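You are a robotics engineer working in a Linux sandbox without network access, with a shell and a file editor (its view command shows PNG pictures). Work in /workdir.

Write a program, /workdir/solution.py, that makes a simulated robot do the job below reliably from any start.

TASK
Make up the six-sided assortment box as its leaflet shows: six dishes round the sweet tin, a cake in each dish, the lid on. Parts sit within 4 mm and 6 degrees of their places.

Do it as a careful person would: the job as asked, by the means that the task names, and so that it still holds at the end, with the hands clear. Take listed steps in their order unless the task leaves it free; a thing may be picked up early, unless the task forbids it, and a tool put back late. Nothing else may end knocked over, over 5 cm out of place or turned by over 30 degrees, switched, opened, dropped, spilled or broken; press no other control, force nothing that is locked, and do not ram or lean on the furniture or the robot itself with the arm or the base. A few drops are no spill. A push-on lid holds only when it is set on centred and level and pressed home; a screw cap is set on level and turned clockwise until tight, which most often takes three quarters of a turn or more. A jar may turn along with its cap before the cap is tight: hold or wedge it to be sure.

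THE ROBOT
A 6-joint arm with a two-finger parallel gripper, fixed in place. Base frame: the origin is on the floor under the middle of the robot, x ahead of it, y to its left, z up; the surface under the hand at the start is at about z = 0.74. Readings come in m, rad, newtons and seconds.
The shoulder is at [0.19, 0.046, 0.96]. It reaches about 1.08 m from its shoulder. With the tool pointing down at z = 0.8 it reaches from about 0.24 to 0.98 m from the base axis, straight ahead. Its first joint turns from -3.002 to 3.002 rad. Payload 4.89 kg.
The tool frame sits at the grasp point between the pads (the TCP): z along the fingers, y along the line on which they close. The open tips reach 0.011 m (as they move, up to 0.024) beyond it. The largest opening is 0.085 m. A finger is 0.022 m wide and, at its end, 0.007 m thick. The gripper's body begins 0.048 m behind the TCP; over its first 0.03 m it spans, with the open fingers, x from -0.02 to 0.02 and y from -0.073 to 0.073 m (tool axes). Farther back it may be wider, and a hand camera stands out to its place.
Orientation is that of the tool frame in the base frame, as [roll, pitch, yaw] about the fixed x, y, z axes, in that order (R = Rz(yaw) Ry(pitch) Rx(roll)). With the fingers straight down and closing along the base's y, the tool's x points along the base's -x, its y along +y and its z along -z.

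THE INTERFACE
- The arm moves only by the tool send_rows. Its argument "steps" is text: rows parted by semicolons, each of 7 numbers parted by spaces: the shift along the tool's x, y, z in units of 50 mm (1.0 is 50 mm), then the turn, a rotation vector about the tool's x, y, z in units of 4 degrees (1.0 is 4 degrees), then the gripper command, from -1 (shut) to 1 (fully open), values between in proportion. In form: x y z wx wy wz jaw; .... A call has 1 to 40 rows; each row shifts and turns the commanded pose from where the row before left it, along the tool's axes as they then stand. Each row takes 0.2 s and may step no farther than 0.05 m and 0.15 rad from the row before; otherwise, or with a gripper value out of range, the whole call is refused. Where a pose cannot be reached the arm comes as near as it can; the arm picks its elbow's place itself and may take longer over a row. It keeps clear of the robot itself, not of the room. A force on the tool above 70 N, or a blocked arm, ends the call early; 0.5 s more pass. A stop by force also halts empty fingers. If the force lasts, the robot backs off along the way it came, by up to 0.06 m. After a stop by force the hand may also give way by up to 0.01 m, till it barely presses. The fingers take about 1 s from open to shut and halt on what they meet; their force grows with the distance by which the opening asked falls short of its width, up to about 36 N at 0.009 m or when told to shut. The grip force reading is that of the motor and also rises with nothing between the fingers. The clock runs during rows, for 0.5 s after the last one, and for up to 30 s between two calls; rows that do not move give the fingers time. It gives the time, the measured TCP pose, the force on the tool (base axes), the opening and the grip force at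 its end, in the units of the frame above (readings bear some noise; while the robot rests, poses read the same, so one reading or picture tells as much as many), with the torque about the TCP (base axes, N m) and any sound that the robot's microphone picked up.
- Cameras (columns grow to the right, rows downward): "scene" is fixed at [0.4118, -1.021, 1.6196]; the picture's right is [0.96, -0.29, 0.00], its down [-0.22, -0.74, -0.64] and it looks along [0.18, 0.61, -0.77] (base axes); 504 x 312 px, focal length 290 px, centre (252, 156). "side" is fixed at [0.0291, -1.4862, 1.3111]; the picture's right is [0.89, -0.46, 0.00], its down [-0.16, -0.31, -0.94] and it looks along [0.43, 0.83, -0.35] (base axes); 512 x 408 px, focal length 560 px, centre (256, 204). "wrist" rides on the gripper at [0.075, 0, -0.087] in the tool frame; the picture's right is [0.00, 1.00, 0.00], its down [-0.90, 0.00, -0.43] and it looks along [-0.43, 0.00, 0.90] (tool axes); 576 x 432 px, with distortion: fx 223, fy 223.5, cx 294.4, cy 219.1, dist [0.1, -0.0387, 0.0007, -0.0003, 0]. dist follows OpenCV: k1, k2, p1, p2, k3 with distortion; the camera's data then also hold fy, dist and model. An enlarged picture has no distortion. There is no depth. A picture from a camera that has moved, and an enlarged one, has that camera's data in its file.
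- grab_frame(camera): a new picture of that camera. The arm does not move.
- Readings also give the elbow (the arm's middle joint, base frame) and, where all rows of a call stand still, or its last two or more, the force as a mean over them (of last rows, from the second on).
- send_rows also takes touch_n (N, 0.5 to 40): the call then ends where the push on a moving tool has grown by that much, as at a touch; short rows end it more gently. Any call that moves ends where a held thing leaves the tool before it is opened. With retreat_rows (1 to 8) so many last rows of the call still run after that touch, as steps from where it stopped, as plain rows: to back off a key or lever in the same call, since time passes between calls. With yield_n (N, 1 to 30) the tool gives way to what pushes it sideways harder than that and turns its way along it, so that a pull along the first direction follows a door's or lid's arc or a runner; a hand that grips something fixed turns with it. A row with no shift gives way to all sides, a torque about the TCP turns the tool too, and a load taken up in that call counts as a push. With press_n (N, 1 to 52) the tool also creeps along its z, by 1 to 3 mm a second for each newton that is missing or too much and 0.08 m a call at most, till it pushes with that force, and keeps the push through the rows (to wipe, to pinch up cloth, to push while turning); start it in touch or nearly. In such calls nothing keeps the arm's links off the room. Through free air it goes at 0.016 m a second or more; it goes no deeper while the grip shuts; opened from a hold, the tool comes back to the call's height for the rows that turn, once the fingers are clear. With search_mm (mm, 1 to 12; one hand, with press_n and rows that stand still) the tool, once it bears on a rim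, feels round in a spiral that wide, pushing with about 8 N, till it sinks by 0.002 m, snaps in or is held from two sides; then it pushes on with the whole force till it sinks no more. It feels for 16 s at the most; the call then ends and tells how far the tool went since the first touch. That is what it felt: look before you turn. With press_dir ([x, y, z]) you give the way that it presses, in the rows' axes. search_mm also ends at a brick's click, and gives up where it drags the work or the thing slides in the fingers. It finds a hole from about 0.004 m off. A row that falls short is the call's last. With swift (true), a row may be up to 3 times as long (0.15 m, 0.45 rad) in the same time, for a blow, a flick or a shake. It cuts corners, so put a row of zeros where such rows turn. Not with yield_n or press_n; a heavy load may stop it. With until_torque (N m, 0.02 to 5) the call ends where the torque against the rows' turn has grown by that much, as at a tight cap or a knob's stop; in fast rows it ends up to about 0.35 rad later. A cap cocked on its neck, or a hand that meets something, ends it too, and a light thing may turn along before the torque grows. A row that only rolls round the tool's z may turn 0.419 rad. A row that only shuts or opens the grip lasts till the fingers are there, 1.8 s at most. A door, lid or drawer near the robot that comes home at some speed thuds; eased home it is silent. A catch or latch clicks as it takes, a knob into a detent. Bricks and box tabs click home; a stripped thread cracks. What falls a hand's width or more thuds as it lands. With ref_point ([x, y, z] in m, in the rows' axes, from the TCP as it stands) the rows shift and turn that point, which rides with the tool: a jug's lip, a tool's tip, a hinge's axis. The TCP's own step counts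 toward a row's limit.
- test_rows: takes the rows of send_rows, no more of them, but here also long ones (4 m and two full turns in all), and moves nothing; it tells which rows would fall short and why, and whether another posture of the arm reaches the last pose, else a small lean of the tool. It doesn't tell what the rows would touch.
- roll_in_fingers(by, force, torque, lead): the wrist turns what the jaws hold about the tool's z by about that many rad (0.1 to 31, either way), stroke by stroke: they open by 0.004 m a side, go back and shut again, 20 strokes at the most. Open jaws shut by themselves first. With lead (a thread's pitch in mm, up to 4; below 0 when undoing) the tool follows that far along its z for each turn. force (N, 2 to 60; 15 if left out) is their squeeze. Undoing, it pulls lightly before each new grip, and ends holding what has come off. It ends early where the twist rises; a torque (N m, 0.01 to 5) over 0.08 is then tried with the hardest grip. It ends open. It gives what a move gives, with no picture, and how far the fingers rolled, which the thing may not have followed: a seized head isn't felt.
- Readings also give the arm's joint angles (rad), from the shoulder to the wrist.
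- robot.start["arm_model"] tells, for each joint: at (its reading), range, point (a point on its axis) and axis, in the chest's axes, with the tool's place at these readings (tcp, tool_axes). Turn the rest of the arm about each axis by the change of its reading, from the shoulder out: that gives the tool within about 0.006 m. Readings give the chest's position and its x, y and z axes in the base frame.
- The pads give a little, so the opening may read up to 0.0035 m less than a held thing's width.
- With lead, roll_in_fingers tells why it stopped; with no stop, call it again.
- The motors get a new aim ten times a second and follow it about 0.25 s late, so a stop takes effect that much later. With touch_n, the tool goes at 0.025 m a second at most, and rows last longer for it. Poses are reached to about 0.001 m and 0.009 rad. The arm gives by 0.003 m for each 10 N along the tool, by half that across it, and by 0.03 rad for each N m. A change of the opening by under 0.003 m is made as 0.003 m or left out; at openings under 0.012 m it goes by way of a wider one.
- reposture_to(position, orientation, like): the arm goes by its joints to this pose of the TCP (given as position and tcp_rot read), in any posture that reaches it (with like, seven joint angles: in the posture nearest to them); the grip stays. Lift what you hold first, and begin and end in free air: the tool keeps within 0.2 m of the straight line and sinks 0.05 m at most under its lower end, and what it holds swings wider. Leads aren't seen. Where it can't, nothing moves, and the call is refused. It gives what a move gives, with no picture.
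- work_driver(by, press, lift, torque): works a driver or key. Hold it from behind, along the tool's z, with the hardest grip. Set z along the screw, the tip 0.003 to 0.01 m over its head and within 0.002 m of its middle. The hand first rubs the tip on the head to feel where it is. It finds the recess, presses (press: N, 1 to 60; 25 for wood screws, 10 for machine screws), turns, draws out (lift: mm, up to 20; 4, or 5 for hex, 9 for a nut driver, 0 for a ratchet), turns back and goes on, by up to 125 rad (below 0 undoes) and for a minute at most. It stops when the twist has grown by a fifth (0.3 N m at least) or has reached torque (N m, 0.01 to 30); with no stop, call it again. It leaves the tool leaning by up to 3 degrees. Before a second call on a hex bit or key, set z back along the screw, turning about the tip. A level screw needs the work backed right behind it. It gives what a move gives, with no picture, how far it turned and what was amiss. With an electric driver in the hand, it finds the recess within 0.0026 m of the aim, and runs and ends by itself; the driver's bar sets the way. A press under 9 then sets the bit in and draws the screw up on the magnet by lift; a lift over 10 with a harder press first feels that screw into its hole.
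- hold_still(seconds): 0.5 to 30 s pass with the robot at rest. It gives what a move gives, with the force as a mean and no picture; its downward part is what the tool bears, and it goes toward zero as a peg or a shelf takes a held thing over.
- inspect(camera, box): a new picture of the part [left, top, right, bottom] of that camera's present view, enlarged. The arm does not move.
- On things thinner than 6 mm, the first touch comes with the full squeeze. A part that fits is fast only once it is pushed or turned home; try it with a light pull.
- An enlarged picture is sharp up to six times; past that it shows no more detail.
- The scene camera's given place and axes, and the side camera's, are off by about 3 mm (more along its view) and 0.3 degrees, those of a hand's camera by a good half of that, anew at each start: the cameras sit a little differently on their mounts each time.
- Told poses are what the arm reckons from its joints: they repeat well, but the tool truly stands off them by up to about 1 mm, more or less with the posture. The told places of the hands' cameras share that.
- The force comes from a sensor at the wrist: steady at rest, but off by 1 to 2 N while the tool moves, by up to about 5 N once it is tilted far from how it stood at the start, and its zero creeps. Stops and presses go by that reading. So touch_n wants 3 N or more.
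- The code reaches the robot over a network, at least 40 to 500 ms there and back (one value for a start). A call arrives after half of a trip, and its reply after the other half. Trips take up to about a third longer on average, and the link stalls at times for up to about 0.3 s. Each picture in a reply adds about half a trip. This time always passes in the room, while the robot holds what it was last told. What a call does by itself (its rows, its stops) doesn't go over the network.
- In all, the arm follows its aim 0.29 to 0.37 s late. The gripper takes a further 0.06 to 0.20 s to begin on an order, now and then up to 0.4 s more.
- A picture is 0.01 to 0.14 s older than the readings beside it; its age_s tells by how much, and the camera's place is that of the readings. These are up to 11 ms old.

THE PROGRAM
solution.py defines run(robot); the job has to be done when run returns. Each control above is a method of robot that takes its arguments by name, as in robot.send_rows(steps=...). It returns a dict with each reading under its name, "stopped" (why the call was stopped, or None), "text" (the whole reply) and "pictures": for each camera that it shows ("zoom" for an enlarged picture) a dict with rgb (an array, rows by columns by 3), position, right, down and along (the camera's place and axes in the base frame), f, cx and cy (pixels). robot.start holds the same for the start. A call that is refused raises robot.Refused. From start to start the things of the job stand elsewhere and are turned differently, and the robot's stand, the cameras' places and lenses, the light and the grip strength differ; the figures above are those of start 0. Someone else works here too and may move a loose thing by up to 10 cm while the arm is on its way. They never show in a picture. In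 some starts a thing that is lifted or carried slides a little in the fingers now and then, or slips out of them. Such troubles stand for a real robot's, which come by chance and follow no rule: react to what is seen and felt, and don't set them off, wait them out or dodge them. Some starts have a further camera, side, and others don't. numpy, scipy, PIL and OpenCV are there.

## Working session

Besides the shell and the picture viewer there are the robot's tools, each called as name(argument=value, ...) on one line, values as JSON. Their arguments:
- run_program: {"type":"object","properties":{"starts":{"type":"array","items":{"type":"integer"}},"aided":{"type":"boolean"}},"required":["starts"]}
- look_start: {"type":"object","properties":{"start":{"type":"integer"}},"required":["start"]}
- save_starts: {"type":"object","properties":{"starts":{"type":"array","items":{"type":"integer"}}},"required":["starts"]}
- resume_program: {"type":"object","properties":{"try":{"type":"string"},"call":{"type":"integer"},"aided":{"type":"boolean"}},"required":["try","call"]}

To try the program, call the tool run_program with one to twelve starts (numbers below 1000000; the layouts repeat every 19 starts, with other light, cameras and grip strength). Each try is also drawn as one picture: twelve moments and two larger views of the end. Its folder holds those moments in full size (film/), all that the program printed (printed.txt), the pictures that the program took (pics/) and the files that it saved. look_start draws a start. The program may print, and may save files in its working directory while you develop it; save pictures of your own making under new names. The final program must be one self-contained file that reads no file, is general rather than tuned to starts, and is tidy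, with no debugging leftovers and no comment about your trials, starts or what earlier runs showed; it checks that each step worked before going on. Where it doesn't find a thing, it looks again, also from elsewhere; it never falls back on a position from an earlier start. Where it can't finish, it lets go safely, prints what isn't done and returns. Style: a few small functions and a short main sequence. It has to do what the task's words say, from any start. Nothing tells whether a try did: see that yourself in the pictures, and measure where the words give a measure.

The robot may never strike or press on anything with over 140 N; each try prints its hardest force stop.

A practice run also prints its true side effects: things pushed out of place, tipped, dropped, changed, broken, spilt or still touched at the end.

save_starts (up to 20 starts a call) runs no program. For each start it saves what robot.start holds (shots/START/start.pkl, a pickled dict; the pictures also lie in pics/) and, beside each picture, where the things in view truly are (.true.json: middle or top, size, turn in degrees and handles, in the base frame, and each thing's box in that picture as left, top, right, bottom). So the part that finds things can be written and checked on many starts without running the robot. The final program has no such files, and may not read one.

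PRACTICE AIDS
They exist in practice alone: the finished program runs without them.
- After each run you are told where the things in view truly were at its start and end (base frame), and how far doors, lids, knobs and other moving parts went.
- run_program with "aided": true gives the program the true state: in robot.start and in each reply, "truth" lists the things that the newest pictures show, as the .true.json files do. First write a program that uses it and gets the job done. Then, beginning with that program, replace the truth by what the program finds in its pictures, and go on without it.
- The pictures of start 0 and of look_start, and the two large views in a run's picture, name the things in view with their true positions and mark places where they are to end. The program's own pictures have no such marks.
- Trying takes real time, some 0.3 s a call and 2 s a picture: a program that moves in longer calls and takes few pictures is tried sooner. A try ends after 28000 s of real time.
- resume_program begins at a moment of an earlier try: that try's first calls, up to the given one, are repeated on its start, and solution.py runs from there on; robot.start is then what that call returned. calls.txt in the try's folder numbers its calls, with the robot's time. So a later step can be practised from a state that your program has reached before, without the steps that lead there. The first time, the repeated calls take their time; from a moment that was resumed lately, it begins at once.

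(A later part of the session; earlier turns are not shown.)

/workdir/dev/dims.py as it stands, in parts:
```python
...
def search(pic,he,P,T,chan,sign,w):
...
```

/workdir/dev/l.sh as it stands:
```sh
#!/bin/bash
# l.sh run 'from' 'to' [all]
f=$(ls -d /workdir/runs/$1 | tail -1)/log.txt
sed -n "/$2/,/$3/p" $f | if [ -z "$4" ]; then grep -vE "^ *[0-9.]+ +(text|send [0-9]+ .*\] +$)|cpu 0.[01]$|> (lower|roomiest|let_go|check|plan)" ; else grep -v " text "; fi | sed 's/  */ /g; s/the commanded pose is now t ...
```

View /workdir/dev/z.png

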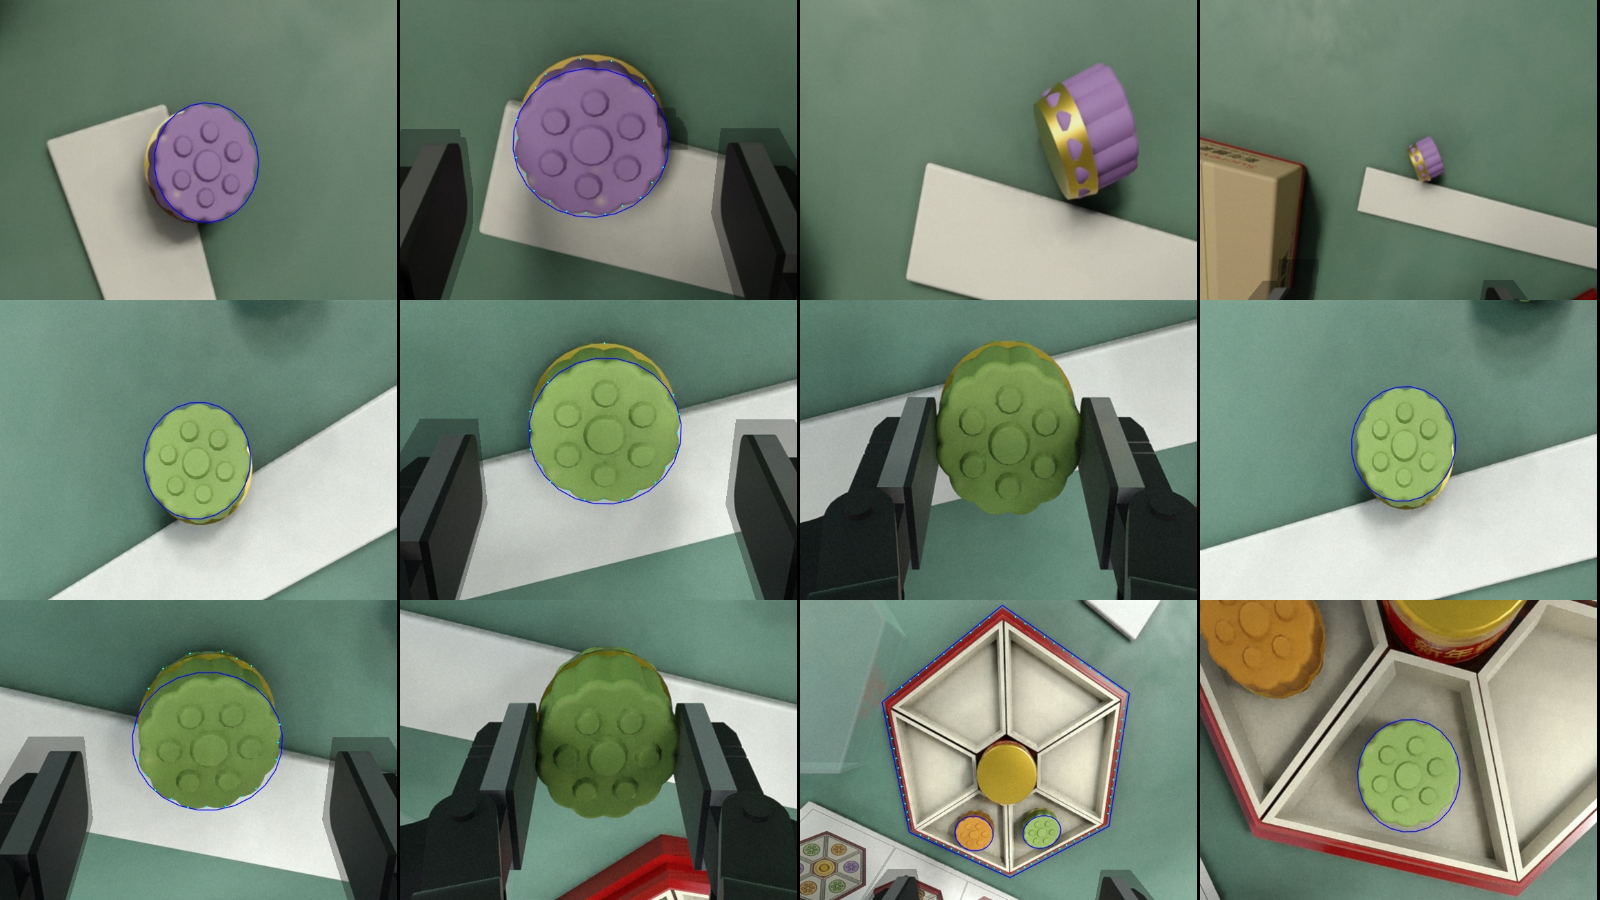

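```bash
cd /workdir && cat > dev/grips.py <<'E'
import sys,re,glob
for run in sys.argv[1:]:
  for d in sorted(glob.glob('/workdir/runs/'+run+'_start*')):
    out=[];cur=None
    for l in open(d+'/log.txt'):
        m=re.search(r'> pick_up (lotus|mung|taro)\(.* t([\d.]+)\).* l(\S+) r',l)
        if m: cur=[m[1][0]+('^' if float(m[2])>3 else '')]; out.append(cur); continue
        if cur is not None:
            if '> seat' in l or '! ' in l or '> set_aside' in l: cur=None; continue
            m=re.search(r'gap (3\d|4[0-4])/([\d.]+) F([\d.]+)',l)
            if m: cur.append(m[2]+'/'+m[3]+('!' if 'STOP' in l else ''))
    print(d[-11:],' | '.join(' '.join(c) for c in out))
E
python dev/grips.py 015 019; W=200 dev/l.sh 019_start25 '> fill 9' 'no mung was found' | grep -E "mung|!|fill" | cut -c1-150 | tail -28; grep -n -i "dent\|broken" -r runs/019_start25/*.txt | head
```

```text
015_start19 l 38.0/5.0 37.6/4.5 37.6/4.6 | m 42.4/1.5! 37.2/2.6 37.2/2.6 37.2/2.9 | t 38.4/4.2 38.4/4.1 38.4/3.1 | l 38.0/3.3 38.0/3.9 38.0/3.1 | m 40.4/3.0! 37.6/2.1 37.6/2.1 37.6/3.0 | t 37.6/5.1 37.6/5.4 37.6/4.8
015_start20 
015_start21 l 41.6/6.8! 38.0/3.6 38.0/3.9 38.0/3.5 | m 38.0/2.2 38.0/3.2 38.0/1.9 | t 38.5/4.4! 37.7/1.2 37.7/2.1 37.7/1.8 | l 39.3/6.1! 37.7/2.5 37.7/3.1 37.7/2.6 | m 38.5/4.1! 37.7/1.2 37.7/1.2 37.7/1.0 | t 38.0/5.6! 37.7/3.3 37.7/2.8 | t 34.1/18.4 38.5/1.3! 47.3/0.0 37.7/1.5 37.7/1.8 37.7/1.8
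015_start22 l 38.4/3.9 38.4/3.1 38.4/3.1 | m 37.6/2.3 37.6/2.6 37.6/2.1 | t 38.4/3.1 38.4/3.1 38.4/2.7 | l 38.4/2.6 38.4/3.3 38.4/2.7 | m 38.0/2.4 38.0/2.4 38.0/2.4 | t 38.4/2.2 38.4/2.6 38.4/2.9
015_start23 l 38.1/3.1 38.1/2.9 38.1/2.9 | l 37.7/11.8 39.4/9.0! 38.1/2.6 38.1/1.8 38.1/2.3 | l 38.1/2.6 38.1/2.4 38.1/2.4 | l 37.1/16.8 36.4/4.6 36.4/4.0 | l 37.7/3.2 37.7/2.3 37.7/2.5 | l 39.1/7.5! 38.1/2.2 38.1/2.0 38.1/1.9 | l 38.1/2.5 38.1/2.8 37.7/2.7 | l 38.1/2.8! 37.7/2.2 37.7/2.7 | l 39.1/6.8! 37.7/2.7 37.7/2.6 37.7/2.1 | l 38.1/2.9 37.7/2.2 37.7/2.7
015_start24 
015_start25 l 34.7/18.7 46.8/0.7! 37.5/3.1 37.5/2.7 37.5/2.8 | m 37.5/2.5 37.5/2.1 37.5/2.3 | t 39.1/5.6! 38.1/1.9 38.1/2.2 38.1/2.3 | l 35.7/20.2 40.3/7.0! 41.2/1.3! 40.0/7.1! 38.1/2.4 38.1/2.3 38.1/2.0 | l 39.1/1.4! 39.7/4.1! 37.5/2.3 37.5/1.8 37.5/1.8 | l 38.4/1.9! 39.1/4.9! 37.2/2.4 37.2/2.5 37.2/2.4 | l | l | l | l | l | l | l
015_start26 
015_start27 l 38.3/3.5 38.3/3.6 38.3/3.9 | m 38.9/3.3 38.9/2.8 38.3/2.9 | t 39.3/3.3 39.3/3.3 38.9/3.5 | l 38.9/3.2 38.9/3.4 38.9/3.5 | m 38.3/2.7 38.3/2.3 38.3/2.7 | t^ 38.3/3.1 38.3/3.6 38.3/3.5
015_start28 l 37.9/3.3 38.4/2.7 37.9/2.5 | m 37.9/2.8 37.9/2.8 37.9/2.8 | t 41.3/8.9! 40.0/6.4! 37.6/3.1 37.9/2.5 37.6/2.4 | l 37.9/2.6 37.9/2.7 37.9/1.9 | m^ 37.9/1.8 37.9/2.6 37.9/2.2 | t 38.9/13.1 38.4/2.7 38.4/3.1
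019_start20 l 38.3/4.9 38.3/4.7 38.3/4.4 | m 40.0/6.3! 38.1/3.6 38.1/3.0 38.1/3.3 | t 38.1/4.1 38.1/4.5 38.1/4.1 | l 38.9/3.0 38.9/4.0 38.9/3.3 | m 39.7/5.3! 44.8/0.5! 38.1/2.6 38.1/1.4 38.1/1.9 | t^ 38.9/3.0 39.2/4.2 37.3/0.1!
019_start23 l | l 38.1/3.2 38.1/3.2 38.1/3.1 | m 38.1/2.8! 38.1/2.6 38.1/2.8 | t 38.4/3.9 38.4/3.6 38.4/3.6 | l^ 38.4/3.2 38.4/3.8 38.4/2.9 | m^ 38.1/2.4 38.1/3.1 38.1/2.4 | t 38.4/3.7 38.4/3.4 38.4/4.0
019_start24 l 38.9/2.9 38.9/3.0 38.3/2.5 | m 38.0/2.2 38.3/2.2 38.3/1.9 | t 38.3/3.1 38.3/2.8 38.3/2.9 | l 38.3/3.5 38.3/2.7 38.3/2.4 | m 38.0/2.3 38.0/2.3 38.0/2.3 | t 38.3/2.4 38.3/2.9 38.3/2.3
019_start25 l 39.7/6.6! 44.0/1.4! 38.1/2.0 38.1/2.2 38.1/1.8 | m^ 38.1/1.2! 38.1/0.9 38.1/1.3 | m^ 37.5/1.4 37.5/0.8 37.5/1.7 | t 36.9/6.2 36.9/5.7 36.9/5.0 | l 38.1/4.2 38.1/4.1 38.1/3.5 | m^ 36.3/3.7 36.3/4.1 36.3/4.4 | m 36.3/4.3 36.3/3.7 36.3/4.3 | t 39.1/1.6! 38.4/6.8 37.2/3.2 | m^ 38.4/2.4! 37.5/1.2! 37.5/0.5 37.5/0.6
019_start26 l 45.3/0.2 39.6/6.5! 38.4/3.5 38.4/3.5 38.4/3.0 | m 38.0/2.0 38.0/1.7 38.0/2.1 | t 38.4/2.8 40.0/0.4! 37.5/2.9 37.5/2.4 37.5/2.3 | l 38.4/6.0 38.0/3.4! 38.4/3.5 38.4/2.9 | m 38.0/2.8 38.0/2.6 38.0/2.2 | t 40.7/7.7! 38.0/2.9 38.0/3.6 38.0/2.7
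1371.3 settle#267 review mung(734.4 -394.6 z10.6 y-59.0 t0.1) -> mung(734.6 -394.6 z11.2 y-59.0 t0.1) 1.00 1.00 1.00
1391.4 settle#267 locate mung(802.3 -264.9 z8.0 y0.0 t0.0) -> None 0.54 0.50 0.46
1399.7 settle#274 review mung(734.4 -394.8 z11.2 y-59.1 t0.1) -> mung(734.4 -394.9 z11.0 y-59.1 t0.1) 1.00 1.00 0.96
1419.1 settle#274 locate mung(802.3 -266.1 z8.0 y0.0 t0.0) -> None 0.54 0.46 0.42
1427.6 settle#281 review mung(733.8 -395.1 z11.0 y-59.0 t0.1) -> mung(735.1 -395.5 z10.7 y-59.0 t0.1) 1.00 0.96 1.00
1447.2 settle#281 locate mung(803.6 -266.2 z8.0 y0.0 t0.0) -> None 0.54 0.46 0.46
1457.5 settle#288 review mung(735.6 -395.2 z10.7 y-59.0 t0.1) -> mung(734.3 -394.8 z10.5 y-59.0 t0.1) 1.00 1.00 1.00
1460.2 settle#289 review mung(734.5 -395.1 z10.5 y-59.0 t0.1) -> mung(734.4 -394.9 z11.1 y-59.0 t0.1) 1.00 1.00 1.00
1480.5 settle#289 locate mung(802.3 -265.2 z8.0 y0.0 t0.0) -> None 0.54 0.46 0.46
1488.8 settle#296 review mung(734.5 -394.4 z11.1 y-59.0 t0.1) -> mung(734.5 -394.6 z11.2 y-59.0 t0.1) 1.00 1.00 1.00
1508.4 settle#296 locate mung(802.4 -264.7 z8.0 y0.0 t0.0) -> None 0.62 0.42 0.42
1517.0 settle#303 review mung(733.9 -395.0 z11.2 y-59.0 t0.1) -> mung(734.9 -395.5 z9.8 y-59.0 t0.1) 1.00 0.92 0.96
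1536.4 settle#303 locate mung(803.8 -266.2 z8.0 y0.0 t0.0) -> None 0.58 0.46 0.46
1546.6 settle#310 review mung(735.0 -395.3 z9.8 y-59.0 t0.1) -> mung(734.1 -394.8 z10.5 y-59.0 t0.1) 1.00 1.00 1.00
1549.4 settle#311 review mung(734.1 -394.9 z10.5 y-59.0 t0.1) -> mung(734.1 -394.8 z10.7 y-59.0 t0.1) 1.00 1.00 1.00
1569.5 settle#311 locate mung(802.0 -265.0 z8.0 y0.0 t0.0) -> None 0.54 0.46 0.46
1577.8 settle#318 review mung(734.3 -394.6 z10.7 y-59.1 t0.1) -> mung(734.5 -394.6 z11.2 y-58.1 t0.1) 1.00 0.92 0.88
1597.2 settle#318 locate mung(802.2 -264.8 z8.0 y0.0 t0.0) -> None 0.54 0.46 0.46
1605.8 settle#325 review mung(734.5 -394.9 z11.2 y-58.0 t0.1) -> mung(735.6 -395.4 z10.7 y1.0 t0.1) 1.00 0.96 0.96
1625.5 settle#325 locate mung(804.2 -266.0 z8.0 y0.0 t0.0) -> None 0.58 0.50 0.46
1635.9 settle#332 review mung(735.9 -395.1 z10.7 y1.0 t0.1) -> mung(734.7 -394.6 z10.2 y1.0 t0.1) 1.00 1.00 1.00
1638.6 settle#333 review mung(734.2 -394.9 z10.2 y1.0 t0.1) -> mung(734.2 -394.9 z10.8 y2.0 t0.1) 1.00 1.00 1.00
1658.6 settle#333 locate mung(802.0 -265.0 z8.0 y0.0 t0.0) -> None 0.54 0.46 0.46
1666.9 settle#340 review mung(734.4 -394.9 z10.8 y2.0 t0.1) -> mung(734.4 -394.8 z11.2 y61.0 t0.1) 1.00 1.00 1.00
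1686.5 settle#340 locate mung(802.3 -266.0 z8.0 y0.0 t0.0) -> None 0.54 0.46 0.42
1695.1 settle#347 review mung(734.2 -394.8 z11.2 y61.0 t0.1) -> mung(735.1 -395.2 z10.0 y61.0 t0.1) 0.96 0.92 0.92
1714.5 settle#347 locate mung(804.1 -265.9 z8.0 y0.0 t0.0) -> None 0.58 0.46 0.46
1714.5 ! fill the mung could not be put in its place
```

```bash
cd /workdir && ls runs | tail -32 | tr '\n' ' '; ls dev; for d in runs/016* runs/017*; do echo == $d; head -c 2500 $d/printed.txt; done
```

```text
009_start0 009_start4 010_start0 010_start1 010_start4 010_start7 011_start7 012_start7 013_start7 014_start7 015_start19 015_start20 015_start21 015_start22 015_start23 015_start24 015_start25 015_start26 015_start27 015_start28 016_start22 017_start28 018_start20 018_start23 018_start24 018_start25 018_start26 019_start20 019_start23 019_start24 019_start25 019_start26 col.py
collect.py
collect_lib.py
debug.py
dims.py
dims2.py
dims3.py
elib.py
grips.py
he4_0.5.npy
he4_0.npy
l.sh
loc.py
lv.py
m.py
m0.png
m1.png
m2.png
m3.png
m4.png
map.py
mont.py
mounts.pkl
show.py
sub.py
t1.py
tc.py
tc2.py
tf.py
tg.py
tr.py
tv.py
tw.py
z.png
z1.png
z2.png
== runs/016_start22
['lost at 20', 'ok 2.7', 'ok 2.7', 'ok 2.7', 'ok 2.7', 'ok 2.7', 'ok 2.7', 'ok 2.7', 'ok 2.7', 'ok 2.7', 'ok 2.7', 'ok 2.7', 'ok 2.7', 'ok 2.7', 'ok 2.7', 'ok 2.7']
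== runs/017_start28
start z95.1 [1.0, 0.9, -1.0] 0.0268 None [] 
press10 z94.6 [-1.3, -0.5, 6.6] 0.0268 None ['mean force'] 
press30 z90.1 [-8.7, 0.4, 27.6] 0.0264 None ['mean force'] 1.0]]
press50 z90.0 [-15.9, 0.3, 45.6] 0.0264 None ['mean force'] , 1.0]]
up z90.0 [-6.8, -1.0, 35.5] 0.0264 None ['mean force'] , 1.0]]
up z89.9 [-2.4, 0.2, 28.5] 0.0264 None ['mean force'] , 1.0]]
up z90.0 [1.6, -0.6, 19.3] 0.0264 None ['mean force'] , 1.0]]
up z90.1 [4.8, 0.3, 8.8] 0.0264 None ['mean force'] , 1.0]]
up z89.8 [3.9, 1.9, 2.9] 0.0264 None ['mean force'] 
```

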